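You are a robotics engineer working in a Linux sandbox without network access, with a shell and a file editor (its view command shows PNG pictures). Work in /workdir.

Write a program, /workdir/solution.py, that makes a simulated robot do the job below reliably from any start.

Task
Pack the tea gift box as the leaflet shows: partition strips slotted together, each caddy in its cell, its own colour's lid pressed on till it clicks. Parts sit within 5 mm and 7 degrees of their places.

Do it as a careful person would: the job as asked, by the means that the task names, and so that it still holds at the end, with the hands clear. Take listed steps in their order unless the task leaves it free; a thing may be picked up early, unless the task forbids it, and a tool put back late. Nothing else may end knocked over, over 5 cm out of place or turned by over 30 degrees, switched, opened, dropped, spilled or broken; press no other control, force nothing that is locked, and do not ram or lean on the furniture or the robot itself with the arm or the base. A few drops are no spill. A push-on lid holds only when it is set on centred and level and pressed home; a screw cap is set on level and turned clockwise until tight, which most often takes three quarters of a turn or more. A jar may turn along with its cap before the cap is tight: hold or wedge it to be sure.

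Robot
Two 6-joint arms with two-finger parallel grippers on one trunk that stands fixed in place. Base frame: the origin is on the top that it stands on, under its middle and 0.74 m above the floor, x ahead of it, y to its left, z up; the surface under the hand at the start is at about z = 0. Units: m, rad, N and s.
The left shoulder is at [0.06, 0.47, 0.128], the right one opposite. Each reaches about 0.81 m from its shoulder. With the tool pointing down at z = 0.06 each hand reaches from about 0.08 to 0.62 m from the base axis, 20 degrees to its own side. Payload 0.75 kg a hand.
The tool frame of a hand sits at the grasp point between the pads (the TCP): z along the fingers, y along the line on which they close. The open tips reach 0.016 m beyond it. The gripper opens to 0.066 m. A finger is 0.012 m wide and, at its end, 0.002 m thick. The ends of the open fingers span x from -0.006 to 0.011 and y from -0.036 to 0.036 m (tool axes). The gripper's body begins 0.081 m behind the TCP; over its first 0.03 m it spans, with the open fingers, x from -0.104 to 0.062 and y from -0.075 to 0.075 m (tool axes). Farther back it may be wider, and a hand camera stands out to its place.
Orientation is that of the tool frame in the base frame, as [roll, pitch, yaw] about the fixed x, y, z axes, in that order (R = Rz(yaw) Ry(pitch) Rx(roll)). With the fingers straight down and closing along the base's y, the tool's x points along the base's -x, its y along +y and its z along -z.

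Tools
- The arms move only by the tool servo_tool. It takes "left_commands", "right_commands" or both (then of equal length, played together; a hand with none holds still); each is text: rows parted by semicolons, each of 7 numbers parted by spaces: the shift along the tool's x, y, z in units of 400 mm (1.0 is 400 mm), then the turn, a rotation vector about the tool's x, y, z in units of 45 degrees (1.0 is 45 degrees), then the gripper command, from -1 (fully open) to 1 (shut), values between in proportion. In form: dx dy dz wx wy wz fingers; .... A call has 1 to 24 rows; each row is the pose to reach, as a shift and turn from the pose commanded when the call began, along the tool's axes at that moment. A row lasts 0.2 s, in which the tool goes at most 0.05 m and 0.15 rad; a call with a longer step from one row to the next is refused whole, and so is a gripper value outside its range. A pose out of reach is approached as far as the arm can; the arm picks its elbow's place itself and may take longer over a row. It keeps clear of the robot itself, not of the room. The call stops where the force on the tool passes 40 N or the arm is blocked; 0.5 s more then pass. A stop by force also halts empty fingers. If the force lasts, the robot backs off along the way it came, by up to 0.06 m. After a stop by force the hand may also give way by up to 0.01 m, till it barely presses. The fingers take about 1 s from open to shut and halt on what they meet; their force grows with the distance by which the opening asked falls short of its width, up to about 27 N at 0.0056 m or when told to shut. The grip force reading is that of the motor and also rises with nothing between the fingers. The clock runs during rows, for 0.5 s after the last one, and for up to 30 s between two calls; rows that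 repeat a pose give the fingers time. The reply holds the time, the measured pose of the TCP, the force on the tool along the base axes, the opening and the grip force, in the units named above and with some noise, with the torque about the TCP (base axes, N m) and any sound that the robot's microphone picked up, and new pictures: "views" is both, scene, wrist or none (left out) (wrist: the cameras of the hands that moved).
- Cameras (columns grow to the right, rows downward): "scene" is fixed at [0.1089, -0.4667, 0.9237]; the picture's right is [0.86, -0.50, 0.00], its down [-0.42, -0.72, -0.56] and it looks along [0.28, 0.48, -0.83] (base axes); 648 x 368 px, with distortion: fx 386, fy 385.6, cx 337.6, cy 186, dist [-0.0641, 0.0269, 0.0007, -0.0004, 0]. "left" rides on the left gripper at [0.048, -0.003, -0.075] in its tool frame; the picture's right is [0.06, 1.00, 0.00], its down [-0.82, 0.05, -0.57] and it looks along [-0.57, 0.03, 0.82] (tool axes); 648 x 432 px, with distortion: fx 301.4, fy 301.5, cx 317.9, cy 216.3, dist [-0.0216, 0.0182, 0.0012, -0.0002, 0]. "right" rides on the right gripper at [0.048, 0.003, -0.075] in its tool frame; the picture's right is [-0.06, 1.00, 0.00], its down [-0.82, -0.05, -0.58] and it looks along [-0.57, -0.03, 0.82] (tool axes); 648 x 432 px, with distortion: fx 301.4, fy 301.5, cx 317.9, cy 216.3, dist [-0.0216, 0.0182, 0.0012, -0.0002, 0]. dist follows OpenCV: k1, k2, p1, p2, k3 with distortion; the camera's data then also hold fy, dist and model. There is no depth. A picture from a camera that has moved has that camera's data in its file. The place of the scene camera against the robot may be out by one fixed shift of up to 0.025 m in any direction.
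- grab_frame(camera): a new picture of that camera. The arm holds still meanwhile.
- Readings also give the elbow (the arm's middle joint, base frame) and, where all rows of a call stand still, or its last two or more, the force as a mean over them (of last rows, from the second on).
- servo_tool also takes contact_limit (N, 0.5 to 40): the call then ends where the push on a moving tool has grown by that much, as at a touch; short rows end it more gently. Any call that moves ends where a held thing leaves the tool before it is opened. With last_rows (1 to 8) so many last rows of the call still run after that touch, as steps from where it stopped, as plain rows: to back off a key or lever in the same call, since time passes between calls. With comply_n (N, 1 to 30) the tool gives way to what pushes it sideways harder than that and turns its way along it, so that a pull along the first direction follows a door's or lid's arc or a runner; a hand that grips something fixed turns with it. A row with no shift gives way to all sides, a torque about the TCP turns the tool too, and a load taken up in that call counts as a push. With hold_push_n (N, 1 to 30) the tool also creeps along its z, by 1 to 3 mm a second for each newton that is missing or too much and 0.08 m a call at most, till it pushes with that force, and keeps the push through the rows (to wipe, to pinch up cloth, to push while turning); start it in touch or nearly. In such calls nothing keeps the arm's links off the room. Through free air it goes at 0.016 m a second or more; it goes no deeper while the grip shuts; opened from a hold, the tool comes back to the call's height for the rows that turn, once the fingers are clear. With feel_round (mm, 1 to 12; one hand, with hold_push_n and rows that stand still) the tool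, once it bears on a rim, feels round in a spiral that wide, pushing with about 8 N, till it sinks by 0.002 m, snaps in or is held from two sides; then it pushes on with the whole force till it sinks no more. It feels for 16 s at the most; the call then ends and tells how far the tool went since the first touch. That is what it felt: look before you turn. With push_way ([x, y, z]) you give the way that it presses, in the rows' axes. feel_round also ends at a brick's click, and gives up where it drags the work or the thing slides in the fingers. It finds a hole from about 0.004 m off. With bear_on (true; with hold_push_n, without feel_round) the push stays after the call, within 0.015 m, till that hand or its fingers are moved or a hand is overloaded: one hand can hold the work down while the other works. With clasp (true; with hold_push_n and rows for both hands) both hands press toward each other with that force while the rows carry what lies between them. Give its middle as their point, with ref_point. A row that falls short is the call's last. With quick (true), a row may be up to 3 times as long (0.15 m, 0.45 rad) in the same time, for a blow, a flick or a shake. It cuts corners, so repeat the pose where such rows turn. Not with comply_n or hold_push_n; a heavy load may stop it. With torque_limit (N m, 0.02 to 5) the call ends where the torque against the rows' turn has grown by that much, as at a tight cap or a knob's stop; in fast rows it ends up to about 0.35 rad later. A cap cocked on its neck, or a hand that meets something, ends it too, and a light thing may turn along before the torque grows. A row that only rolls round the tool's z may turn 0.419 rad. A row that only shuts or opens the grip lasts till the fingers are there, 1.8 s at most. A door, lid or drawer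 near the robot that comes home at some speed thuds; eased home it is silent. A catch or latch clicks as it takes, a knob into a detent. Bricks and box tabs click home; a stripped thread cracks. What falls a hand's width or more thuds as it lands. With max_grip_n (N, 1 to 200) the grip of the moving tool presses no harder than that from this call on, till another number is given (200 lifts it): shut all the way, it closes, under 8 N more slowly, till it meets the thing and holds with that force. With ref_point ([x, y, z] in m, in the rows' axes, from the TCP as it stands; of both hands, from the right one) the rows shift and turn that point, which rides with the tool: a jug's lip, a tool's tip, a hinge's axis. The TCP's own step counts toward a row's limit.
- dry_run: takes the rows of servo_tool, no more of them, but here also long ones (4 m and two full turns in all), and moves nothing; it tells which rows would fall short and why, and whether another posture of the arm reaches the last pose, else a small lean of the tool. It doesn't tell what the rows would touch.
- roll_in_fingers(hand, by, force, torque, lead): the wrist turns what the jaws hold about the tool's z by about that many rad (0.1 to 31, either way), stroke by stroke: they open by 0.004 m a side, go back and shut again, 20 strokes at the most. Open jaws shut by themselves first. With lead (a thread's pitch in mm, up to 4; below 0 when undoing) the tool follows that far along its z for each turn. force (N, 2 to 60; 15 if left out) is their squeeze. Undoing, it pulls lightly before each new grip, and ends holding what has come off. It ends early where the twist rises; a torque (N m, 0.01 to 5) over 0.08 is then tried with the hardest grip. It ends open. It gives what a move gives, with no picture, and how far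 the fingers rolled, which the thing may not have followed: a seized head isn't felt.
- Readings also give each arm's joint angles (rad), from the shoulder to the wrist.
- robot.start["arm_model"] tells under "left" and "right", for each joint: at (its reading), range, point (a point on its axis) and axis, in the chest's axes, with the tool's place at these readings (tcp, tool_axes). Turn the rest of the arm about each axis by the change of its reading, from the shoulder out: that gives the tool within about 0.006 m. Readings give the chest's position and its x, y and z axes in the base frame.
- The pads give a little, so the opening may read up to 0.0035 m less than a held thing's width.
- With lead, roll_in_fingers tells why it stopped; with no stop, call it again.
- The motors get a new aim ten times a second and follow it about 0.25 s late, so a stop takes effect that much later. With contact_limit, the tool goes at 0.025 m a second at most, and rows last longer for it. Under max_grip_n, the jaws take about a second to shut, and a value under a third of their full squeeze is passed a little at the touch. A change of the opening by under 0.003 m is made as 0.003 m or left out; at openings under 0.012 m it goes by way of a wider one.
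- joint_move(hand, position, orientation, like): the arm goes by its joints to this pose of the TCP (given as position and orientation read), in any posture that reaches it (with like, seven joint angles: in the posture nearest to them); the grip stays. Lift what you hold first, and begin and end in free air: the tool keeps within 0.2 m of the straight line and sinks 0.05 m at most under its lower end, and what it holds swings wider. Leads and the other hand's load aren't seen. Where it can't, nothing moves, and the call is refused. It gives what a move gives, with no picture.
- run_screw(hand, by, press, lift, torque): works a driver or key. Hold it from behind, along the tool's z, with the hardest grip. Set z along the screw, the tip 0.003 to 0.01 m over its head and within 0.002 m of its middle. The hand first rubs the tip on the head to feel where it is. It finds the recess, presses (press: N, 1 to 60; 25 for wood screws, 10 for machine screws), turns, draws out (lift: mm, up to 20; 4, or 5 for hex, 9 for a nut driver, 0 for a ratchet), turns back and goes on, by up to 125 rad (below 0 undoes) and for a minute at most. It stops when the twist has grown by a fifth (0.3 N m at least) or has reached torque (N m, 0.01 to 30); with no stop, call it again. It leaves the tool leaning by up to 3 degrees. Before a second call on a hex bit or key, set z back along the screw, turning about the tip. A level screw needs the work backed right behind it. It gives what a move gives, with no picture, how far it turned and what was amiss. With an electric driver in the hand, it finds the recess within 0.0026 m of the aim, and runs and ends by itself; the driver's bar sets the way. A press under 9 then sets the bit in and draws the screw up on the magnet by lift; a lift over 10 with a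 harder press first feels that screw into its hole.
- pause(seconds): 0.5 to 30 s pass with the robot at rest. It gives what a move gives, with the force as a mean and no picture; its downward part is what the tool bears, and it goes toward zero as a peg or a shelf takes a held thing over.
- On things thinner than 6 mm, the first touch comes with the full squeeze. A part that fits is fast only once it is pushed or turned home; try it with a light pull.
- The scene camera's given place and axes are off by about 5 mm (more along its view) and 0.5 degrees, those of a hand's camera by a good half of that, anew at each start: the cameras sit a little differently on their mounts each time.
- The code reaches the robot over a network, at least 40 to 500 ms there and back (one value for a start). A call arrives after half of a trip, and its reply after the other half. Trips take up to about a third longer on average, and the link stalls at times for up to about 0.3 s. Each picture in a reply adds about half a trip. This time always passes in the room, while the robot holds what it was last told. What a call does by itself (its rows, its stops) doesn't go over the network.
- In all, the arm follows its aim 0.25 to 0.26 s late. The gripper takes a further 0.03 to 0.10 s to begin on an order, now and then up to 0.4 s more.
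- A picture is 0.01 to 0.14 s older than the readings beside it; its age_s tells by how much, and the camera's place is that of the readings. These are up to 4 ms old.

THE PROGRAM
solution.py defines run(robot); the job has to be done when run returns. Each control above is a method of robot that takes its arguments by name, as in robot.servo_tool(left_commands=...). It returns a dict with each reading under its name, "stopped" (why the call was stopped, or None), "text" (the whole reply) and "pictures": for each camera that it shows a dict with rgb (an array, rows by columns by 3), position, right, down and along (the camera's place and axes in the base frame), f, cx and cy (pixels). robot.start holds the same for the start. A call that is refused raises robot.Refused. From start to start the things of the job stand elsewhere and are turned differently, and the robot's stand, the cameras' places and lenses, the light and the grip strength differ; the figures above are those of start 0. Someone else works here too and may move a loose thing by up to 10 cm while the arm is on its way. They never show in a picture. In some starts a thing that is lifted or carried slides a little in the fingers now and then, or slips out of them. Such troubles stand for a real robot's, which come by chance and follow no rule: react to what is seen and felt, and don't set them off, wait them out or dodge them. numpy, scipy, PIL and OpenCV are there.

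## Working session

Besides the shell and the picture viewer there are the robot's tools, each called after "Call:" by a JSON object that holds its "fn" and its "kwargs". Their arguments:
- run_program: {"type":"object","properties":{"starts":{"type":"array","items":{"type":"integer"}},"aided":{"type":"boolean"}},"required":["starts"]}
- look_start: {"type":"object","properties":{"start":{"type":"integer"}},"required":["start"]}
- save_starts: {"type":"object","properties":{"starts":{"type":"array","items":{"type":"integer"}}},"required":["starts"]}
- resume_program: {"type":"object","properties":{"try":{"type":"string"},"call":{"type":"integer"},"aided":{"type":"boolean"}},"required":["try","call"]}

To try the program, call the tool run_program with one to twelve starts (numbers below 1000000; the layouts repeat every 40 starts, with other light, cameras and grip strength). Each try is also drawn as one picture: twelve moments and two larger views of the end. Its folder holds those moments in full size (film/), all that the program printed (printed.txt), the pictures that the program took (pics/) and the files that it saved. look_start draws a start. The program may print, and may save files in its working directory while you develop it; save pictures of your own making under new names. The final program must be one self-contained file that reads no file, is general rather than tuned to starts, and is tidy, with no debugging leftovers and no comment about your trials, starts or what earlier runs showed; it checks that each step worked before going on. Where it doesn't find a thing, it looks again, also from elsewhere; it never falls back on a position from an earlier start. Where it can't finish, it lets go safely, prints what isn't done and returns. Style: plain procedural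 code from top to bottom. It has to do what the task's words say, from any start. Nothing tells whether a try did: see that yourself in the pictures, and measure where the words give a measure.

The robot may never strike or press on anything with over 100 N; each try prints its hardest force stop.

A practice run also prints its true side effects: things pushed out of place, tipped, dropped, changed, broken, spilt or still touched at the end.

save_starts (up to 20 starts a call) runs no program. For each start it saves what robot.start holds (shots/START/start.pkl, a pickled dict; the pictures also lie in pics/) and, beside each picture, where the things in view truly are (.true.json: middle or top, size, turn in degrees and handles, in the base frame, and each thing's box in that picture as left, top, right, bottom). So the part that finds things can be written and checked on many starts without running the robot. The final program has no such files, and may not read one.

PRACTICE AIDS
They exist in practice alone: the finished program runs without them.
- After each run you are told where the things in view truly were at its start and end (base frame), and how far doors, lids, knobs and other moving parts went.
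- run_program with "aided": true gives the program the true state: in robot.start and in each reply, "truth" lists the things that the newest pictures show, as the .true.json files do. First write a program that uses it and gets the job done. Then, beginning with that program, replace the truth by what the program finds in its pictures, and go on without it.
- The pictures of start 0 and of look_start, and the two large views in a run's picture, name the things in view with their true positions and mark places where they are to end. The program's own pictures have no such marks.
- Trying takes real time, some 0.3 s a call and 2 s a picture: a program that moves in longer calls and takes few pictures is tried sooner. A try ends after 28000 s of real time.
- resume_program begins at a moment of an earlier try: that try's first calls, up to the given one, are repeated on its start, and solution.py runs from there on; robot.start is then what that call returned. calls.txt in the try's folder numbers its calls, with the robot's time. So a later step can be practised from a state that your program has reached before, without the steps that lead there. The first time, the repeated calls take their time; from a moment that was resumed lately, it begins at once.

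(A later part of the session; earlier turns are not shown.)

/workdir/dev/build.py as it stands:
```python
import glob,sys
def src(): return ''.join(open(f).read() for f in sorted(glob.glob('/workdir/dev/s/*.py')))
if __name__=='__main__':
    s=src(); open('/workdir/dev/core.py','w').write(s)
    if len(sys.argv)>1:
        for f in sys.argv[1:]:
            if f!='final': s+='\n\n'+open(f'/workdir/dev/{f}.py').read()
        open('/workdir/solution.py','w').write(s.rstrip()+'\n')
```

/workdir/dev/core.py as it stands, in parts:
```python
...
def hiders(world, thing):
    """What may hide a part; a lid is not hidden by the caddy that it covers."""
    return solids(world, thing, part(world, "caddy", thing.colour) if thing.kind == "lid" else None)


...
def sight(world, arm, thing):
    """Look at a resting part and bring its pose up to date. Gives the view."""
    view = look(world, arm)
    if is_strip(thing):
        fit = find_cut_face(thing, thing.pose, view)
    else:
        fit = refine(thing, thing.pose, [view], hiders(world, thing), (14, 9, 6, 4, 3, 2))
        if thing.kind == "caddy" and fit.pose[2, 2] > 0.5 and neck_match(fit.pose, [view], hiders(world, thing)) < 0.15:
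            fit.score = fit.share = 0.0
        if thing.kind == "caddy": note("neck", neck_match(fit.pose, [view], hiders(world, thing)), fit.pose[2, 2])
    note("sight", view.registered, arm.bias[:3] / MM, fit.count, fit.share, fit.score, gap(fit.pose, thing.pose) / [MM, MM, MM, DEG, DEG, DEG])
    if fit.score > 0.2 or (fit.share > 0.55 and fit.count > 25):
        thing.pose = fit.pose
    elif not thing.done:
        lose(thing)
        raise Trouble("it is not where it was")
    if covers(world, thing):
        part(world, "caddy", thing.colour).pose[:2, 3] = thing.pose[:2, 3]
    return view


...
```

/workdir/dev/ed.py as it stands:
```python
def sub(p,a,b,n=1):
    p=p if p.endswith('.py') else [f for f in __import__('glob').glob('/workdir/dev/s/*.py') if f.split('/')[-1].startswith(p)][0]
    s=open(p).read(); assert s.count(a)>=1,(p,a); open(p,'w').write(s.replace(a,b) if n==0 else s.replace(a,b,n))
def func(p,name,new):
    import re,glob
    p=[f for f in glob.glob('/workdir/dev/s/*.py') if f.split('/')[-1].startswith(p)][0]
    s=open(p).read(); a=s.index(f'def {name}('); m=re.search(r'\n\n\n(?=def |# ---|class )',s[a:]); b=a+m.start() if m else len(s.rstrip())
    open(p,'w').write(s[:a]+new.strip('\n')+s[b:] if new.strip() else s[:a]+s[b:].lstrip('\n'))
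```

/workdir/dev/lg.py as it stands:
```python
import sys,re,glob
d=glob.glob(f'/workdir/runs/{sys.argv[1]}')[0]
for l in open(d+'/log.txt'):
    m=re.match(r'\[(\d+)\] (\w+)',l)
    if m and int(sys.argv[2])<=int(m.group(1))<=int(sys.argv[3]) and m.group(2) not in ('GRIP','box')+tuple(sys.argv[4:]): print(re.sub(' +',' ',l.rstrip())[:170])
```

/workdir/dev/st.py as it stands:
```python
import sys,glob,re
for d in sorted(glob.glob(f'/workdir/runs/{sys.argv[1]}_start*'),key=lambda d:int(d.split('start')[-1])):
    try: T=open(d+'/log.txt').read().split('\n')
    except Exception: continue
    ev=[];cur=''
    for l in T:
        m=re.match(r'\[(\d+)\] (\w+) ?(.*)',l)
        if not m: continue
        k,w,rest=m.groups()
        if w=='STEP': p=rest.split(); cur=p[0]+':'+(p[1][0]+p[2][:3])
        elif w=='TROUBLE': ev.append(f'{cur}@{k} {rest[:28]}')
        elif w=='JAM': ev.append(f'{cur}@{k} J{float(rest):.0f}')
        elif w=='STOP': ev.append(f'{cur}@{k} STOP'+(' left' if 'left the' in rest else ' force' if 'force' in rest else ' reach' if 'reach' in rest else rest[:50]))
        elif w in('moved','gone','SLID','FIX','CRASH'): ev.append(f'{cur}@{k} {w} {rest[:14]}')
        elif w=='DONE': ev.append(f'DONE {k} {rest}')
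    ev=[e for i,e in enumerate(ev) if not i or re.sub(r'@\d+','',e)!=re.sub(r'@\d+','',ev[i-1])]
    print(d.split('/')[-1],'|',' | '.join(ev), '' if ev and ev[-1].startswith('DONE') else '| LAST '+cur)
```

```bash
cd /workdir/dev; for s in 2 7 4; do echo == $s; python lg.py 025_start$s 128 260 hover put width | cut -c1-130 | grep -v "sight True" | head -32; done; grep -h -A3 "DONE" /workdir/runs/025*/log.txt
```

```text
== 2
[130] down [ 0.4 0. 0.1 0. -0.1 0.2] 4.9 [-0.6 0.4 -0.7]
[134] grip 57 0.579 0.644 [ 0.7 0.1 0.3 0. 0. -0. ] [ 1.2 0. 0. 0. 0.8 -0. ]
[138] down [ -2.5 -0. -10.2 -0. 1. 0.2] 20.6 [-3. 0.1 -8.7]
[140] plan caddy orange right (-100,100,76 h60 l20 r0) (27,27,81 h45 l20 r-0)
[142] neck 0.142 1
[142] TROUBLE it is not where it was
[145] plan caddy orange left (-113,95,68 h-165 l-60 r0) (-150,126,45 h-90 l30 r0)
[147] neck 0 -1
[147] TROUBLE it is not where it was
[152] search [('caddy', 'orange', (0.7150004074491304, array([-149.6, 155.4, 42.4]), array([ 0., 0., -1.])))]
[152] plan caddy orange right (-163,152,70 h-165 l-50 r0) (-131,131,44 h135 l40 r0)
[155] neck 0 -1
[156] neck 0 -1
[161] down [ 0.2 0.9 -0.1 -0.2 0. 0.2] 3.7 [-0.5 -0. -1.3]
[166] grip 61 0.902 0.903 [ 1.2 -0.1 0.6 0.1 0.2 0.1] [ 1.3 -0.2 0.8 0. -0.1 0. ]
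[172] down [ 0.6 0.8 -0.8 -0.1 0. 0.1] 3.2 [-0.9 0.7 1.1]
[176] plan caddy orange left (-166,166,40 h-45 l40 r0) (-155,142,66 h-120 l-50 r0)
[178] neck 0.633 0.00387
[179] neck 0.499 0.00375
[184] down [-0. -0.5 -0.6 0.1 -0.1 -0.2] 3.9 [ 0.1 -0. 0.4]
[188] grip 92 1 1 [-0.4 -0. 0.2 -0. -0.3 -0.1] [-0.4 -0. 0.4 -0. -0.3 -0.1]
[191] down [-0.5 0.4 -1.2 0.2 0.1 0. ] 4.3 [-0.3 1.2 -1.1]
[195] plan caddy orange right (-150,150,76 h75 l20 r0) (26,27,81 h45 l20 r-0)
[197] neck 0.457 1
[198] neck 0.479 1
[204] down [ 0.8 1.2 1.6 0.3 0.1 -0.1] 3.6 [ 1.7 -1.3 -1.3]
[208] grip 93 0.839 0.839 [ 0.3 -0.2 0.4 0. -0. 0. ] [ 0.3 -0.1 0.4 0. -0. 0. ]
[214] down [ 0.7 0.1 -0.5 -0.2 -0.2 0.1] 4 [ 0.1 -0.5 -0.6]
[217] neck 0.632 1
[217] DONE t 486 cpu 55.6
== 7
[132] search [('caddy', 'black', (0.7222222222222222, array([-321.6, 327. , 22.7]), array([-1. , -0.3, 0. ])))]
[132] plan caddy black left (-343,318,32 h6 l38 r19) (-105,92,66 h-120 l-50 r0)
[134] neck 0.652 0.00211
[135] neck 0.505 9.71e-05
[140] down [ 0.9 -0.2 -0. 0.3 -0.2 0.1] 4.6 [0.8 1.2 0.3]
[145] grip 90 0.8 0.8 [-0.2 0.2 -0. -0. -0. -0. ] [-0.2 0.2 -0. -0. -0. -0. ]
[148] down [ 0.2 0. -0.3 0.1 0.2 0.3] 5.1 [-0. 0.4 0.8]
[152] plan caddy black right (-100,100,76 h75 l20 r0) (-27,-81,81 h45 l20 r0)
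[154] neck 0.516 1
[155] neck 0.546 1
[165] down [ 0.2 -0.2 1.3 -0. -0. -0.1] 3.9 [ 1.5 -1.3 -0.2]
[169] grip 93 0.914 0.925 [ 0.2 0. 0.4 -0.3 -0.1 0.1] [ 0.2 -0.1 0.5 -0.3 -0.1 0.1]
[175] down [-0.8 -0.4 -0.8 0.2 -0.1 0.2] 4 [ 0.1 0.3 -0.5]
[178] neck 0.616 1
[178] DONE t 353 cpu 37.8
== 4
[130] down [ 0.9 0.5 2. 0.2 0.1 -0.1] 3.6 [ 0.8 1.4 -0.3]
[134] grip 60 0.233 0.567 [-4.8 0.1 1.3 0. 5.4 -0.1] [-4.6 0.1 1.2 0. 5.4 -0.1]
[141] down [ 0. 0.9 -0.5 0.1 -0.2 0.3] 4 [0.5 0.7 0.7]
[143] plan caddy white left (-50,319,36 h90 l-40 r-0) (-49,305,62 h-105 l50 r0)
[145] neck 0.17 -0.00574
[146] neck 0.115 -0.0105
[152] down [ 0.8 -0.4 -0.7 0.1 0. -0.4] 4.4 [ 0.4 -0.9 -0. ]
[157] grip 68 0.765 0.761 [ 1. -0.1 0.3 0.3 0. -0.3] [ 1. -0.1 0.8 0.2 0.7 -0.3]
[160] down [-1.9 1.6 -9.3 1.3 0.1 -0.9] 28.3 [-2.6 1.3 -6.3]
[162] plan caddy white left (-47,298,75 h-30 l-0 r0) (-23,79,80 h-45 l0 r0)
[163] neck 0.0639 1
[163] TROUBLE it is not where it was
[165] plan caddy white left (-48,306,49 h-90 l70 r0) (-105,345,38 h-135 l-20 r0)
[166] neck 0 -1
[167] neck 0 -1
[167] sight False [0. 0. 0.] 40 1 0.228 [ 0. -2.2 -0.4 -0.1 -0.1 -0.1]
[174] down [ 0.4 -0.1 -0.5 -0.2 -0.1 0.1] 3.9 [1.8 0.2 1.1]
[178] grip 84 0.881 0.881 [-1.1 0.1 1. 0. 0.4 -0. ] [-1.1 0.1 1.2 -0. 0.4 0. ]
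[182] down [-0.6 0.9 -1. 0.2 -0.1 -0.3] 5.1 [ 0.3 -0. 0.4]
[186] plan caddy white left (-87,363,36 h45 l-40 r0) (-104,98,62 h30 l50 r0)
[188] neck 0.374 0.00242
[189] neck 0.42 0.00755
[194] down [-0.2 0.3 0.3 0.1 0.1 0.3] 5.7 [-0.6 -0.3 0.2]
[196] STOP stopped in row 6 (left hand): the held thing left the tool; the commanded pose is now the measured one []
[196] TROUBLE it slipped out of the fingers
[204] search [('caddy', 'white', (0.8325358851674641, array([-104.7, 359. , 30.1]), array([0.7, 0.7, 0. ])))]
[204] plan caddy white left (-89,376,40 h-132 l40 r-0) (-100,359,66 h90 l-50 r0)
[205] neck 0.215 -0.0032
[206] neck 0.121 -0.0134
[211] down [ 1.1 -1. 0.4 0.1 -0.1 -0.2] 3.9 [ 0.2 -0.5 1. ]
[216] grip 91 0.758 0.978 [-1.5 0.3 1.4 -0.4 0.7 -0.4] [-1.6 0.1 1.3 -0.4 0.7 -0.4]
[219] down [ 0.5 0.3 -0.7 -0.1 0.1 0.3] 4.7 [-0.1 -1.2 1.4]
[217] DONE t 486 cpu 55.6
--
[247] DONE t 532 cpu 58.3
--
[178] DONE t 353 cpu 37.8
```

```bash
cd /workdir/dev; python - <<'E'
from ed import *
sub('80','hiders(world, thing)) < 0.15:','hiders(world, thing)) < 0.2:')
E
echo '{}' > cfg.json; python build.py x_dev
```

```text
(no output)
```

Call:
{"fn": "run_program", "kwargs": {"starts": [14,15,16,17,18,20,21,22,23,24,25,26], "aided": true}}

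```text
start 14: the program ran to its end; ended at 1195 s after 665 calls; force stops 0; side effects: none; picture: runs/026_start14/film.png
truly, at the start (base frame, m): long partition strip middle [0.447, 0.0, 0.031], turned -90.0 degrees; short partition strip middle [0.184, 0.0, 0.031], turned -90.0 degrees; short partition strip middle [0.222, 0.0, 0.031], turned -90.0 degrees; short partition strip middle [0.26, 0.0, 0.031], turned -90.0 degrees; tea caddy middle [0.322, 0.257, 0.043], turned 95.0 degrees; tea caddy middle [0.23, 0.203, 0.043], turned -116.0 degrees; tea caddy middle [0.526, 0.253, 0.023], turned 82.0 degrees; tea caddy middle [0.402, 0.17, 0.043], turned -102.0 degrees; tea caddy middle [0.405, 0.319, 0.043], turned 60.0 degrees; tea caddy middle [0.329, 0.178, 0.043], turned 143.0 degrees; tea caddy middle [0.192, 0.431, 0.023], turned -177.0 degrees; tea caddy middle [0.102, 0.252, 0.023], turned -88.0 degrees; red caddy lid middle [0.322, -0.17, 0.016], turned -90.0 degrees; orange caddy lid middle [0.233, -0.133, 0.016], turned 54.0 degrees; yellow caddy lid middle [0.172, -0.214, 0.016], turned -155.0 degrees; green caddy lid middle [0.359, -0.269, 0.016], turned 111.0 degrees
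truly, at the end (base frame, m): long partition strip middle [0.348, -0.001, 0.035], turned -90.0 degrees; short partition strip middle [0.348, -0.054, 0.035], turned -180.0 degrees; short partition strip middle [0.348, 0.054, 0.035], turned -1.0 degrees; short partition strip middle [0.348, -0.001, 0.035], turned -179.0 degrees; tea caddy middle [0.378, 0.08, 0.047], turned 125.0 degrees; tea caddy middle [0.377, 0.027, 0.047], turned -116.0 degrees; tea caddy middle [0.375, -0.028, 0.047], turned 115.0 degrees; tea caddy middle [0.374, -0.081, 0.047], turned -127.0 degrees; tea caddy middle [0.322, 0.081, 0.047], turned 90.0 degrees; tea caddy middle [0.323, 0.024, 0.047], turned -112.0 degrees; tea caddy middle [0.322, -0.028, 0.047], turned -39.0 degrees; tea caddy middle [0.32, -0.082, 0.047], turned 35.0 degrees; red caddy lid middle [0.379, 0.08, 0.079], turned -46.0 degrees; orange caddy lid middle [0.377, 0.027, 0.078], turned 9.0 degrees; yellow caddy lid middle [0.375, -0.028, 0.078], turned 129.0 degrees; green caddy lid middle [0.374, -0.081, 0.078], turned 127.0 degrees

start 15: the program ran to its end; ended at 1307 s after 642 calls; force stops 0; side effects: none; picture: runs/026_start15/film.png
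truly, at the start (base frame, m): long partition strip middle [0.497, -0.05, 0.031], turned -90.0 degrees; short partition strip middle [0.234, -0.05, 0.031], turned -90.0 degrees; short partition strip middle [0.272, -0.05, 0.031], turned -90.0 degrees; short partition strip middle [0.31, -0.05, 0.031], turned -90.0 degrees; tea caddy middle [0.516, 0.234, 0.043], turned 180.0 degrees; tea caddy middle [0.183, 0.174, 0.035], turned -105.0 degrees; tea caddy middle [0.373, 0.309, 0.043], turned -83.0 degrees; tea caddy middle [0.452, 0.12, 0.043], turned -102.0 degrees; tea caddy middle [0.439, 0.237, 0.043], turned -10.0 degrees; tea caddy middle [0.357, 0.115, 0.043], turned 47.0 degrees; tea caddy middle [0.26, 0.196, 0.043], turned -107.0 degrees; tea caddy middle [0.263, 0.355, 0.038], turned -113.0 degrees; red caddy lid middle [0.372, -0.22, 0.016], turned -90.0 degrees; orange caddy lid middle [0.294, -0.422, 0.016], turned -9.0 degrees; yellow caddy lid middle [0.11, -0.299, 0.008], turned 25.0 degrees; green caddy lid middle [0.425, -0.29, 0.016], turned -89.0 degrees
truly, at the end (base frame, m): long partition strip middle [0.398, -0.05, 0.035], turned -91.0 degrees; short partition strip middle [0.397, -0.104, 0.035], turned 179.0 degrees; short partition strip middle [0.399, 0.004, 0.035], turned -1.0 degrees; short partition strip middle [0.398, -0.049, 0.035], turned -180.0 degrees; tea caddy middle [0.426, 0.029, 0.047], turned 163.0 degrees; tea caddy middle [0.426, -0.024, 0.047], turned -105.0 degrees; tea caddy middle [0.425, -0.078, 0.047], turned -143.0 degrees; tea caddy middle [0.423, -0.132, 0.047], turned -117.0 degrees; tea caddy middle [0.373, 0.032, 0.047], turned 35.0 degrees; tea caddy middle [0.371, -0.023, 0.047], turned 31.0 degrees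; tea caddy middle [0.369, -0.076, 0.047], turned -137.0 degrees; tea caddy middle [0.37, -0.13, 0.047], turned -99.0 degrees; red caddy lid middle [0.426, 0.029, 0.078], turned -46.0 degrees; orange caddy lid middle [0.426, -0.024, 0.078], turned 95.0 degrees; yellow caddy lid middle [0.425, -0.077, 0.079], turned 55.0 degrees; green caddy lid middle [0.423, -0.132, 0.078], turned 45.0 degrees
black caddy: something has been moved
black caddy: something has been moved
black caddy: something has been moved

start 16: the program ran to its end; ended at 1159 s after 702 calls; force stops 0; side effects: none; picture: runs/026_start16/film.png
truly, at the start (base frame, m): long partition strip middle [0.497, -0.05, 0.031], turned -90.0 degrees; short partition strip middle [0.234, -0.05, 0.031], turned -90.0 degrees; short partition strip middle [0.272, -0.05, 0.031], turned -90.0 degrees; short partition strip middle [0.31, -0.05, 0.031], turned -90.0 degrees; tea caddy middle [0.567, 0.222, 0.023], turned -94.0 degrees; tea caddy middle [0.173, 0.118, 0.035], turned 155.0 degrees; tea caddy middle [0.423, 0.3, 0.043], turned 53.0 degrees; tea caddy middle [0.452, 0.12, 0.043], turned -102.0 degrees; tea caddy middle [0.452, 0.196, 0.043], turned -90.0 degrees; tea caddy middle [0.372, 0.12, 0.043], turned -78.0 degrees; tea caddy middle [0.162, 0.358, 0.035], turned 149.0 degrees; tea caddy middle [0.236, 0.209, 0.043], turned -27.0 degrees; red caddy lid middle [0.372, -0.22, 0.016], turned -90.0 degrees; orange caddy lid middle [0.215, -0.411, 0.014], turned -105.0 degrees; yellow caddy lid middle [0.165, -0.254, 0.008], turned 80.0 degrees; green caddy lid middle [0.505, -0.355, 0.016], turned -134.0 degrees
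truly, at the end (base frame, m): long partition strip middle [0.403, -0.05, 0.035], turned -90.0 degrees; short partition strip middle [0.404, -0.104, 0.035], turned 180.0 degrees; short partition strip middle [0.403, 0.003, 0.035], turned 0.0 degrees; short partition strip middle [0.404, -0.051, 0.035], turned -180.0 degrees; tea caddy middle [0.429, 0.028, 0.047], turned -113.0 degrees; tea caddy middle [0.43, -0.025, 0.047], turned 125.0 degrees; tea caddy middle [0.432, -0.078, 0.047], turned 54.0 degrees; tea caddy middle [0.429, -0.131, 0.047], turned -56.0 degrees; tea caddy middle [0.376, 0.028, 0.047], turned -59.0 degrees; tea caddy middle [0.377, -0.024, 0.047], turned -108.0 degrees; tea caddy middle [0.377, -0.078, 0.047], turned 119.0 degrees; tea caddy middle [0.376, -0.131, 0.047], turned -2.0 degrees; red caddy lid middle [0.429, 0.028, 0.078], turned -44.0 degrees; orange caddy lid middle [0.43, -0.025, 0.078], turned 133.0 degrees; yellow caddy lid middle [0.432, -0.078, 0.079], turned 81.0 degrees; green caddy lid middle [0.429, -0.131, 0.078], turned -104.0 degrees
black caddy: something has been moved

start 17: the program ran to its end; ended at 1164 s after 433 calls; force stops 0; side effects: ts green on the floor; picture: runs/026_start17/film.png
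truly, at the start (base frame, m): long partition strip middle [0.497, 0.0, 0.031], turned -90.0 degrees; short partition strip middle [0.234, 0.0, 0.031], turned -90.0 degrees; short partition strip middle [0.272, 0.0, 0.031], turned -90.0 degrees; short partition strip middle [0.31, 0.0, 0.031], turned -90.0 degrees; tea caddy middle [0.343, 0.282, 0.043], turned 8.0 degrees; tea caddy middle [0.292, 0.17, 0.043], turned -90.0 degrees; tea caddy middle [0.378, 0.355, 0.043], turned 111.0 degrees; tea caddy middle [0.451, 0.207, 0.043], turned 43.0 degrees; tea caddy middle [0.454, 0.347, 0.043], turned -52.0 degrees; tea caddy middle [0.372, 0.17, 0.043], turned -78.0 degrees; tea caddy middle [0.245, 0.331, 0.043], turned -91.0 degrees; tea caddy middle [0.232, 0.244, 0.043], turned 124.0 degrees; red caddy lid middle [0.372, -0.17, 0.016], turned -90.0 degrees; orange caddy lid middle [0.308, -0.232, 0.016], turned 11.0 degrees; yellow caddy lid middle [0.287, -0.391, 0.013], turned 50.0 degrees; green caddy lid middle [0.469, -0.331, 0.016], turned -62.0 degrees
truly, at the end (base frame, m): long partition strip middle [0.398, 0.0, 0.035], turned -90.0 degrees; short partition strip middle [0.398, -0.053, 0.035], turned -180.0 degrees; short partition strip middle [0.398, 0.054, 0.035], turned 0.0 degrees; short partition strip middle [0.399, 0.001, 0.035], turned -180.0 degrees; tea caddy middle [0.425, 0.08, 0.047], turned -99.0 degrees; tea caddy middle [0.427, 0.027, 0.047], turned -69.0 degrees; tea caddy middle [0.425, -0.028, 0.047], turned 82.0 degrees; tea caddy middle [0.093, 0.095, -0.705], turned 155.0 degrees; tea caddy middle [0.454, 0.347, 0.043], turned -52.0 degrees; tea caddy middle [0.372, 0.164, 0.043], turned -79.0 degrees; tea caddy middle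 [0.245, 0.331, 0.043], turned -91.0 degrees; tea caddy middle [0.232, 0.244, 0.043], turned 124.0 degrees; red caddy lid middle [0.372, -0.17, 0.016], turned -90.0 degrees; orange caddy lid middle [0.308, -0.232, 0.016], turned 11.0 degrees; yellow caddy lid middle [0.287, -0.391, 0.013], turned 50.0 degrees; green caddy lid middle [0.469, -0.331, 0.016], turned -62.0 degrees
red caddy: it slipped out of the fingers
orange caddy: it is not where it was
green caddy: it slipped out of the fingers
green caddy: the green caddy was not found
green caddy: the green caddy was not found
green caddy: the green caddy was not found
green caddy: the green caddy was not found
green caddy: the green caddy was not found

start 18: the program ran to its end; ended at 912 s after 582 calls; force stops 0; side effects: none; picture: runs/026_start18/film.png
truly, at the start (base frame, m): long partition strip middle [0.447, 0.0, 0.031], turned -90.0 degrees; short partition strip middle [0.184, 0.0, 0.031], turned -90.0 degrees; short partition strip middle [0.222, 0.0, 0.031], turned -90.0 degrees; short partition strip middle [0.26, 0.0, 0.031], turned -90.0 degrees; tea caddy middle [0.34, 0.24, 0.043], turned -178.0 degrees; tea caddy middle [0.171, 0.161, 0.043], turned -75.0 degrees; tea caddy middle [0.427, 0.347, 0.043], turned 156.0 degrees; tea caddy middle [0.402, 0.17, 0.043], turned -102.0 degrees; tea caddy middle [0.343, 0.31, 0.043], turned -34.0 degrees; tea caddy middle [0.309, 0.158, 0.043], turned -99.0 degrees; tea caddy middle [0.223, 0.402, 0.039], turned 7.0 degrees; tea caddy middle [0.221, 0.279, 0.043], turned -135.0 degrees; red caddy lid middle [0.322, -0.17, 0.016], turned -90.0 degrees; orange caddy lid middle [0.083, -0.114, 0.008], turned -42.0 degrees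; yellow caddy lid middle [0.207, -0.352, 0.016], turned 116.0 degrees; green caddy lid middle [0.448, -0.245, 0.016], turned 3.0 degrees
truly, at the end (base frame, m): long partition strip middle [0.351, -0.001, 0.035], turned -90.0 degrees; short partition strip middle [0.35, -0.055, 0.035], turned 178.0 degrees; short partition strip middle [0.351, 0.053, 0.035], turned 0.0 degrees; short partition strip middle [0.351, 0.0, 0.035], turned 180.0 degrees; tea caddy middle [0.378, 0.08, 0.047], turned -178.0 degrees; tea caddy middle [0.378, 0.026, 0.047], turned -150.0 degrees; tea caddy middle [0.376, -0.029, 0.047], turned 110.0 degrees; tea caddy middle [0.378, -0.083, 0.047], turned -148.0 degrees; tea caddy middle [0.325, 0.08, 0.047], turned -48.0 degrees; tea caddy middle [0.323, 0.026, 0.047], turned -9.0 degrees; tea caddy middle [0.323, -0.028, 0.047], turned 2.0 degrees; tea caddy middle [0.325, -0.081, 0.047], turned -166.0 degrees; red caddy lid middle [0.378, 0.08, 0.079], turned -135.0 degrees; orange caddy lid middle [0.378, 0.026, 0.078], turned 33.0 degrees; yellow caddy lid middle [0.376, -0.029, 0.079], turned 115.0 degrees; green caddy lid middle [0.378, -0.083, 0.078], turned -12.0 degrees
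purple caddy: it is not where it was

start 20: the program ran to its end; ended at 1277 s after 724 calls; force stops 0; side effects: none; picture: runs/026_start20/film.png
truly, at the start (base frame, m): long partition strip middle [0.447, 0.0, 0.031], turned -90.0 degrees; short partition strip middle [0.184, 0.0, 0.031], turned -90.0 degrees; short partition strip middle [0.222, 0.0, 0.031], turned -90.0 degrees; short partition strip middle [0.26, 0.0, 0.031], turned -90.0 degrees; tea caddy middle [0.322, 0.246, 0.043], turned -102.0 degrees; tea caddy middle [0.145, 0.209, 0.039], turned 11.0 degrees; tea caddy middle [0.375, 0.355, 0.043], turned -164.0 degrees; tea caddy middle [0.449, 0.178, 0.043], turned -165.0 degrees; tea caddy middle [0.282, 0.434, 0.023], turned 1.0 degrees; tea caddy middle [0.332, 0.177, 0.043], turned -76.0 degrees; tea caddy middle [0.203, 0.334, 0.043], turned 30.0 degrees; tea caddy middle [0.242, 0.246, 0.043], turned -90.0 degrees; red caddy lid middle [0.304, -0.16, 0.016], turned -166.0 degrees; orange caddy lid middle [0.164, -0.132, 0.015], turned 76.0 degrees; yellow caddy lid middle [0.047, -0.226, 0.008], turned 124.0 degrees; green caddy lid middle [0.437, -0.305, 0.016], turned 116.0 degrees
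truly, at the end (base frame, m): long partition strip middle [0.352, -0.001, 0.035], turned -90.0 degrees; short partition strip middle [0.351, -0.055, 0.035], turned 180.0 degrees; short partition strip middle [0.351, 0.052, 0.035], turned 0.0 degrees; short partition strip middle [0.351, -0.001, 0.035], turned 178.0 degrees; tea caddy middle [0.379, 0.08, 0.047], turned -117.0 degrees; tea caddy middle [0.38, 0.025, 0.047], turned 131.0 degrees; tea caddy middle [0.378, -0.028, 0.047], turned 179.0 degrees; tea caddy middle [0.378, -0.082, 0.047], turned 180.0 degrees; tea caddy middle [0.325, 0.078, 0.047], turned 174.0 degrees; tea caddy middle [0.325, 0.027, 0.047], turned 29.0 degrees; tea caddy middle [0.327, -0.029, 0.047], turned -41.0 degrees; tea caddy middle [0.324, -0.082, 0.047], turned -97.0 degrees; red caddy lid middle [0.379, 0.08, 0.079], turned 179.0 degrees; orange caddy lid middle [0.38, 0.025, 0.078], turned -74.0 degrees; yellow caddy lid middle [0.378, -0.028, 0.078], turned 94.0 degrees; green caddy lid middle [0.378, -0.082, 0.078], turned -155.0 degrees
yellow caddy: it slipped out of the fingers
orange lid: it has been moved
orange lid: something has been moved
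black caddy: it slipped out of the fingers
purple lid: it does not sit right

start 21: the program ran to its end; ended at 1180 s after 682 calls; force stops 0; side effects: none; picture: runs/026_start21/film.png
truly, at the start (base frame, m): long partition strip middle [0.497, -0.05, 0.031], turned -90.0 degrees; short partition strip middle [0.234, -0.05, 0.031], turned -90.0 degrees; short partition strip middle [0.272, -0.05, 0.031], turned -90.0 degrees; short partition strip middle [0.31, -0.05, 0.031], turned -90.0 degrees; tea caddy middle [0.378, 0.305, 0.043], turned -178.0 degrees; tea caddy middle [0.177, 0.118, 0.035], turned 129.0 degrees; tea caddy middle [0.484, 0.287, 0.043], turned 57.0 degrees; tea caddy middle [0.473, 0.108, 0.043], turned 99.0 degrees; tea caddy middle [0.452, 0.196, 0.043], turned -90.0 degrees; tea caddy middle [0.372, 0.12, 0.043], turned -78.0 degrees; tea caddy middle [0.27, 0.289, 0.043], turned -7.0 degrees; tea caddy middle [0.18, 0.227, 0.035], turned 144.0 degrees; red caddy lid middle [0.365, -0.211, 0.016], turned 165.0 degrees; orange caddy lid middle [0.263, -0.365, 0.016], turned -144.0 degrees; yellow caddy lid middle [0.102, -0.149, 0.008], turned -69.0 degrees; green caddy lid middle [0.444, -0.401, 0.016], turned 113.0 degrees
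truly, at the end (base frame, m): long partition strip middle [0.403, -0.051, 0.035], turned -90.0 degrees; short partition strip middle [0.403, -0.105, 0.035], turned 180.0 degrees; short partition strip middle [0.402, 0.003, 0.035], turned 0.0 degrees; short partition strip middle [0.403, -0.051, 0.035], turned -176.0 degrees; tea caddy middle [0.43, 0.028, 0.047], turned 169.0 degrees; tea caddy middle [0.431, -0.023, 0.047], turned 99.0 degrees; tea caddy middle [0.43, -0.077, 0.047], turned -2.0 degrees; tea caddy middle [0.43, -0.131, 0.047], turned 160.0 degrees; tea caddy middle [0.375, 0.028, 0.047], turned -105.0 degrees; tea caddy middle [0.377, -0.024, 0.047], turned -122.0 degrees; tea caddy middle [0.378, -0.079, 0.047], turned -99.0 degrees; tea caddy middle [0.377, -0.132, 0.047], turned -159.0 degrees; red caddy lid middle [0.43, 0.028, 0.078], turned -149.0 degrees; orange caddy lid middle [0.431, -0.023, 0.078], turned -112.0 degrees; yellow caddy lid middle [0.43, -0.077, 0.079], turned -83.0 degrees; green caddy lid middle [0.431, -0.131, 0.079], turned 98.0 degrees
purple caddy: it is not where it was
black caddy: it has been moved
black caddy: it is not where it was

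start 22: the program ran to its end; ended at 1358 s after 727 calls; force stops 0; side effects: none; picture: runs/026_start22/film.png
truly, at the start (base frame, m): long partition strip middle [0.497, -0.05, 0.031], turned -90.0 degrees; short partition strip middle [0.234, -0.05, 0.031], turned -90.0 degrees; short partition strip middle [0.272, -0.05, 0.031], turned -90.0 degrees; short partition strip middle [0.31, -0.05, 0.031], turned -90.0 degrees; tea caddy middle [0.362, 0.233, 0.043], turned 16.0 degrees; tea caddy middle [0.438, 0.382, 0.035], turned 34.0 degrees; tea caddy middle [0.463, 0.304, 0.043], turned 10.0 degrees; tea caddy middle [0.452, 0.12, 0.043], turned -102.0 degrees; tea caddy middle [0.547, 0.237, 0.039], turned -48.0 degrees; tea caddy middle [0.372, 0.12, 0.043], turned -78.0 degrees; tea caddy middle [0.193, 0.333, 0.038], turned -135.0 degrees; tea caddy middle [0.162, 0.229, 0.023], turned 94.0 degrees; red caddy lid middle [0.351, -0.275, 0.016], turned -44.0 degrees; orange caddy lid middle [0.138, -0.194, 0.008], turned -47.0 degrees; yellow caddy lid middle [0.236, -0.372, 0.016], turned -97.0 degrees; green caddy lid middle [0.323, -0.371, 0.016], turned -129.0 degrees
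truly, at the end (base frame, m): long partition strip middle [0.4, -0.051, 0.035], turned -90.0 degrees; short partition strip middle [0.4, -0.105, 0.035], turned -180.0 degrees; short partition strip middle [0.4, -0.052, 0.035], turned 177.0 degrees; tea caddy middle [0.427, 0.028, 0.047], turned 31.0 degrees; tea caddy middle [0.426, -0.026, 0.047], turned -12.0 degrees; tea caddy middle [0.427, -0.079, 0.047], turned -35.0 degrees; tea caddy middle [0.427, -0.13, 0.047], turned -86.0 degrees; tea caddy middle [0.373, -0.024, 0.047], turned -122.0 degrees; tea caddy middle [0.375, -0.075, 0.047], turned 147.0 degrees; tea caddy middle [0.373, -0.13, 0.047], turned 145.0 degrees; red caddy lid middle [0.427, 0.028, 0.078], turned 1.0 degrees; orange caddy lid middle [0.426, -0.026, 0.078], turned -92.0 degrees; yellow caddy lid middle [0.427, -0.079, 0.078], turned -67.0 degrees; green caddy lid middle [0.427, -0.13, 0.078], turned 6.0 degrees; white caddy lid middle [0.374, 0.027, 0.078], turned 38.0 degrees; blue caddy lid middle [0.373, -0.024, 0.078], turned -177.0 degrees
orange lid: it does not sit right

start 23: the program ran to its end; ended at 1499 s after 728 calls; force stops 0; side effects: none; picture: runs/026_start23/film.png
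truly, at the start (base frame, m): long partition strip middle [0.497, -0.05, 0.031], turned -90.0 degrees; short partition strip middle [0.234, -0.05, 0.031], turned -90.0 degrees; short partition strip middle [0.272, -0.05, 0.031], turned -90.0 degrees; short partition strip middle [0.31, -0.05, 0.031], turned -90.0 degrees; tea caddy middle [0.41, 0.196, 0.043], turned 22.0 degrees; tea caddy middle [0.181, 0.128, 0.035], turned 56.0 degrees; tea caddy middle [0.405, 0.393, 0.023], turned 3.0 degrees; tea caddy middle [0.491, 0.12, 0.043], turned 29.0 degrees; tea caddy middle [0.476, 0.273, 0.043], turned 8.0 degrees; tea caddy middle [0.372, 0.12, 0.043], turned -78.0 degrees; tea caddy middle [0.251, 0.211, 0.043], turned 19.0 degrees; tea caddy middle [0.196, 0.293, 0.039], turned -86.0 degrees; red caddy lid middle [0.372, -0.22, 0.016], turned -90.0 degrees; orange caddy lid middle [0.221, -0.212, 0.016], turned -7.0 degrees; yellow caddy lid middle [0.286, -0.41, 0.016], turned 23.0 degrees; green caddy lid middle [0.523, -0.341, 0.016], turned 41.0 degrees
truly, at the end (base frame, m): long partition strip middle [0.399, -0.051, 0.035], turned -90.0 degrees; short partition strip middle [0.4, -0.105, 0.035], turned 180.0 degrees; short partition strip middle [0.399, 0.003, 0.035], turned 0.0 degrees; short partition strip middle [0.399, -0.051, 0.035], turned -180.0 degrees; tea caddy middle [0.425, 0.029, 0.047], turned 21.0 degrees; tea caddy middle [0.426, -0.022, 0.047], turned 27.0 degrees; tea caddy middle [0.429, -0.077, 0.047], turned -80.0 degrees; tea caddy middle [0.428, -0.131, 0.047], turned -1.0 degrees; tea caddy middle [0.372, 0.03, 0.047], turned 24.0 degrees; tea caddy middle [0.373, -0.025, 0.047], turned -62.0 degrees; tea caddy middle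 [0.373, -0.077, 0.047], turned -25.0 degrees; tea caddy middle [0.374, -0.131, 0.047], turned 140.0 degrees; red caddy lid middle [0.425, 0.029, 0.078], turned -30.0 degrees; orange caddy lid middle [0.426, -0.022, 0.078], turned 9.0 degrees; yellow caddy lid middle [0.429, -0.077, 0.079], turned 53.0 degrees; green caddy lid middle [0.428, -0.131, 0.078], turned 42.0 degrees
card long strip: the black caddy was not found
black caddy: something has been moved

start 24: the program ran to its end; ended at 1270 s after 719 calls; force stops 0; side effects: none; picture: runs/026_start24/film.png
truly, at the start (base frame, m): long partition strip middle [0.497, -0.05, 0.031], turned -90.0 degrees; short partition strip middle [0.234, -0.05, 0.031], turned -90.0 degrees; short partition strip middle [0.272, -0.05, 0.031], turned -90.0 degrees; short partition strip middle [0.31, -0.05, 0.031], turned -90.0 degrees; tea caddy middle [0.408, 0.267, 0.043], turned -93.0 degrees; tea caddy middle [0.26, 0.13, 0.043], turned 37.0 degrees; tea caddy middle [0.433, 0.384, 0.023], turned 177.0 degrees; tea caddy middle [0.444, 0.134, 0.043], turned 1.0 degrees; tea caddy middle [0.497, 0.207, 0.043], turned -71.0 degrees; tea caddy middle [0.372, 0.12, 0.043], turned -78.0 degrees; tea caddy middle [0.271, 0.379, 0.023], turned -178.0 degrees; tea caddy middle [0.223, 0.257, 0.043], turned 71.0 degrees; red caddy lid middle [0.372, -0.22, 0.016], turned -90.0 degrees; orange caddy lid middle [0.242, -0.413, 0.016], turned 146.0 degrees; yellow caddy lid middle [0.099, -0.194, 0.008], turned -80.0 degrees; green caddy lid middle [0.482, -0.32, 0.016], turned 34.0 degrees
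truly, at the end (base frame, m): long partition strip middle [0.403, -0.049, 0.035], turned -89.0 degrees; short partition strip middle [0.405, -0.103, 0.035], turned 180.0 degrees; short partition strip middle [0.402, 0.005, 0.035], turned 1.0 degrees; short partition strip middle [0.403, -0.049, 0.035], turned -180.0 degrees; tea caddy middle [0.43, 0.031, 0.047], turned -108.0 degrees; tea caddy middle [0.429, -0.024, 0.047], turned 38.0 degrees; tea caddy middle [0.431, -0.077, 0.047], turned 169.0 degrees; tea caddy middle [0.43, -0.129, 0.047], turned 1.0 degrees; tea caddy middle [0.376, 0.03, 0.047], turned -86.0 degrees; tea caddy middle [0.374, -0.023, 0.047], turned -123.0 degrees; tea caddy middle [0.376, -0.077, 0.047], turned 139.0 degrees; tea caddy middle [0.377, -0.128, 0.047], turned 42.0 degrees; red caddy lid middle [0.43, 0.031, 0.078], turned -44.0 degrees; orange caddy lid middle [0.429, -0.024, 0.078], turned 161.0 degrees; yellow caddy lid middle [0.431, -0.077, 0.079], turned -80.0 degrees; green caddy lid middle [0.43, -0.129, 0.078], turned 108.0 degrees
black caddy: it is not where it was

start 25: the program ran to its end; ended at 1411 s after 726 calls; force stops 0; side effects: none; picture: runs/026_start25/film.png
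truly, at the start (base frame, m): long partition strip middle [0.497, -0.05, 0.031], turned -90.0 degrees; short partition strip middle [0.234, -0.05, 0.031], turned -90.0 degrees; short partition strip middle [0.272, -0.05, 0.031], turned -90.0 degrees; short partition strip middle [0.31, -0.05, 0.031], turned -90.0 degrees; tea caddy middle [0.305, 0.373, 0.023], turned -175.0 degrees; tea caddy middle [0.101, 0.095, 0.035], turned -86.0 degrees; tea caddy middle [0.507, 0.269, 0.043], turned 28.0 degrees; tea caddy middle [0.452, 0.12, 0.043], turned -102.0 degrees; tea caddy middle [0.421, 0.215, 0.043], turned -67.0 degrees; tea caddy middle [0.374, 0.142, 0.043], turned -111.0 degrees; tea caddy middle [0.232, 0.295, 0.043], turned -77.0 degrees; tea caddy middle [0.245, 0.208, 0.043], turned 166.0 degrees; red caddy lid middle [0.372, -0.22, 0.016], turned -90.0 degrees; orange caddy lid middle [0.182, -0.139, 0.008], turned 29.0 degrees; green caddy lid middle [0.436, -0.324, 0.016], turned 167.0 degrees; white caddy lid middle [0.271, -0.192, 0.016], turned -63.0 degrees
truly, at the end (base frame, m): long partition strip middle [0.4, -0.052, 0.035], turned -90.0 degrees; short partition strip middle [0.399, -0.105, 0.035], turned -180.0 degrees; short partition strip middle [0.4, 0.001, 0.035], turned 0.0 degrees; short partition strip middle [0.4, -0.053, 0.035], turned -179.0 degrees; tea caddy middle [0.427, 0.028, 0.047], turned -21.0 degrees; tea caddy middle [0.427, -0.026, 0.047], turned -160.0 degrees; tea caddy middle [0.427, -0.079, 0.047], turned 3.0 degrees; tea caddy middle [0.425, -0.133, 0.047], turned -72.0 degrees; tea caddy middle [0.373, 0.027, 0.047], turned -6.0 degrees; tea caddy middle [0.374, -0.027, 0.047], turned -157.0 degrees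; tea caddy middle [0.373, -0.078, 0.047], turned -123.0 degrees; tea caddy middle [0.373, -0.134, 0.047], turned 92.0 degrees; red caddy lid middle [0.427, 0.028, 0.078], turned -30.0 degrees; orange caddy lid middle [0.427, -0.027, 0.079], turned 59.0 degrees; yellow caddy lid middle [0.427, -0.079, 0.078], turned 36.0 degrees; green caddy lid middle [0.425, -0.133, 0.078], turned -43.0 degrees
yellow caddy: it slipped out of the fingers
black caddy: it slipped out of the fingers
white lid: it is not where it was

start 26: the program ran to its end; ended at 1025 s after 644 calls; force stops 0; side effects: none; picture: runs/026_start26/film.png
truly, at the start (base frame, m): long partition strip middle [0.497, -0.05, 0.031], turned -90.0 degrees; short partition strip middle [0.234, -0.05, 0.031], turned -90.0 degrees; short partition strip middle [0.272, -0.05, 0.031], turned -90.0 degrees; short partition strip middle [0.31, -0.05, 0.031], turned -90.0 degrees; tea caddy middle [0.372, 0.196, 0.043], turned -102.0 degrees; tea caddy middle [0.143, 0.12, 0.035], turned -6.0 degrees; tea caddy middle [0.398, 0.318, 0.043], turned -97.0 degrees; tea caddy middle [0.481, 0.11, 0.043], turned 130.0 degrees; tea caddy middle [0.469, 0.3, 0.043], turned -138.0 degrees; tea caddy middle [0.372, 0.12, 0.043], turned -78.0 degrees; tea caddy middle [0.267, 0.209, 0.043], turned -3.0 degrees; tea caddy middle [0.197, 0.31, 0.039], turned 28.0 degrees; red caddy lid middle [0.372, -0.22, 0.016], turned -90.0 degrees; orange caddy lid middle [0.115, -0.315, 0.008], turned -25.0 degrees; yellow caddy lid middle [0.104, -0.221, 0.008], turned -163.0 degrees; green caddy lid middle [0.362, -0.402, 0.016], turned 170.0 degrees
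truly, at the end (base frame, m): long partition strip middle [0.4, -0.05, 0.035], turned -90.0 degrees; short partition strip middle [0.4, -0.104, 0.035], turned 180.0 degrees; short partition strip middle [0.4, 0.003, 0.035], turned 0.0 degrees; short partition strip middle [0.401, -0.05, 0.035], turned 180.0 degrees; tea caddy middle [0.427, 0.03, 0.047], turned -102.0 degrees; tea caddy middle [0.425, -0.023, 0.047], turned -51.0 degrees; tea caddy middle [0.427, -0.077, 0.047], turned -96.0 degrees; tea caddy middle [0.425, -0.13, 0.047], turned -169.0 degrees; tea caddy middle [0.373, 0.03, 0.047], turned -122.0 degrees; tea caddy middle [0.372, -0.024, 0.047], turned -63.0 degrees; tea caddy middle [0.371, -0.077, 0.047], turned -50.0 degrees; tea caddy middle [0.374, -0.131, 0.047], turned -63.0 degrees; red caddy lid middle [0.427, 0.03, 0.079], turned -30.0 degrees; orange caddy lid middle [0.425, -0.023, 0.078], turned 154.0 degrees; yellow caddy lid middle [0.427, -0.077, 0.078], turned 167.0 degrees; green caddy lid middle [0.424, -0.13, 0.079], turned -55.0 degrees
```

```bash
cd /workdir/dev; python st.py 026 | cut -c1-330; python lg.py 026_start17 235 300 hover put | cut -c1-150 | head -24; cat /workdir/runs/026_start17/log.txt | grep -h "^\[.*neck" | head -0; cat /workdir/runs/026_*/log.txt | grep "neck" | awk '$4>0.5 && $3<0.4 {print $0}' | head -30
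```

```text
026_start14 | DONE 663 t 1.19e+03 cpu 83.8 
026_start15 | 15:cbla@492 something has been moved | DONE 640 t 1.3e+03 cpu 76.1 
026_start16 | 15:cbla@539 something has been moved | DONE 700 t 1.16e+03 cpu 86.5 
026_start17 | 4:cred@146 STOP left | 4:cred@146 it slipped out of the finger | 4:cred@151 moved caddy blue 0.7 | 4:cred@151 gone caddy black 0. | 5:cora@201 it is not where it was | 7:cgre@290 STOP left | 7:cgre@290 it slipped out of the finger | 7:cgre@314 moved lid white 0.58 | 7:cgre@319 moved lid white 0.62 | 7:cgre@319 the 
026_start18 | 14:cpur@402 it is not where it was | DONE 580 t 907 cpu 40.6 
026_start20 | 6:cyel@180 STOP left | 6:cyel@180 it slipped out of the finger | 9:lora@273 it has been moved | 9:lora@277 something has been moved | 15:cbla@507 STOP left | 15:cbla@507 it slipped out of the finger | 18:lpur@656 J10 | 18:lpur@676 it does not sit right | DONE 722 t 1.27e+03 cpu 84.2 
026_start21 | 9:lora@312 J10 | 14:cpur@466 it is not where it was | 15:cbla@500 it has been moved | 15:cbla@522 it is not where it was | DONE 680 t 1.18e+03 cpu 75.8 
026_start22 | 9:lora@313 it does not sit right | 18:lpur@662 J9 | DONE 725 t 1.35e+03 cpu 72.1 
026_start23 | 0:lstr@59 the black caddy was not foun | 15:cbla@556 something has been moved | 18:lpur@668 J10 | DONE 726 t 1.49e+03 cpu 147 
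026_start24 | 3:sstr@117 J18 | 7:cgre@264 J44 | 15:cbla@548 it is not where it was | DONE 717 t 1.27e+03 cpu 77.5 
026_start25 | 6:cyel@211 STOP left | 6:cyel@211 it slipped out of the finger | 15:cbla@550 STOP left | 15:cbla@550 it slipped out of the finger | 16:lwhi@600 it is not where it was | DONE 724 t 1.41e+03 cpu 93 
026_start26 | 16:lwhi@513 J6 | 16:lwhi@520 J5 | DONE 642 t 1.02e+03 cpu 58.7 
[239] down [ 0.1 0.5 -0.2 -0. 0. -0.2] 5.2 [-0.5 0.1 0.6]
[240] width 0.0447 28.8
[243] grip 91 0.857 0.857 [ 0.1 0.1 0.5 0. -0.1 -0. ] [ 0.1 0.2 0.6 0. -0.1 -0. ]
[249] down [ 0.2 0.9 -0.2 0.1 0.1 0.1] 3.6 [ 1.3 2.2 -0.5]
[252] neck 0.589 1
[252] sight True [ 0.1 -0. -0.1] 59 0.864 0.689 [-1.2 -0.8 -0.1 -0. 0. -0. ]
[252] STEP 7 caddy green t 494 cpu 39.2
[252] plan caddy green left (54,207,75 h-15 l0 r0) (-148,97,75 h-60 l-0 r0)
[253] neck 0.53 1
[253] sight True [-0.1 0.3 -0.6] 96 1 0.865 [ 0.1 -0.2 0.2 -0. 0.2 -0. ]
[254] neck 0.506 1
[254] sight True [-0.3 -0.2 -0.5] 96 1 0.865 [-0.1 -0. 0.3 -0.1 0.1 -0.1]
[262] down [ 0.8 0.3 -0.1 -0. -0.1 -0.2] 3.3 [-0.7 1. -1.8]
[263] width 0.0445 28.8
[266] grip 92 1 1 [ 0.2 0.2 0.1 -0. 0.1 -0. ] [ 0.2 0.2 0.2 -0. 0.1 -0. ]
[273] down [ 0.2 -0.6 -0.9 -0.1 -0. -0.1] 3.2 [ 0.5 -0.2 -0.2]
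[275] plan caddy green right (-150,100,76 h60 l20 r-0) (26,-81,81 h135 l20 r-0)
[277] neck 0.508 1
[277] sight True [-0.2 0.1 -0. ] 96 0.667 0.577 [-1. 0.7 -0. 0.1 -0.1 0. ]
[278] neck 0.465 1
[278] sight True [-0.4 0.1 -0.1] 78 0.795 0.667 [-0. -0.2 0. -0.1 0.1 -0. ]
[288] down [-0.3 -0.2 -0.8 -0.1 0. 0.1] 1.8 [-1.6 -3.2 -0.2]
[289] width 0.0445 29
[290] STOP stopped in row 7 (right hand): the held thing left the tool; the commanded pose is now the measured one []
[541] neck 0.356 0.985
[201] neck 0.0692 1
[402] neck 0.0675 0.973
[466] neck 0.121 1
[504] neck 0.293 0.974
[522] neck 0.067 1
[417] neck 0.313 0.984
[530] neck 0.336 0.98
[547] neck 0.206 1
[548] neck 0.182 1
[470] neck 0.383 1
```

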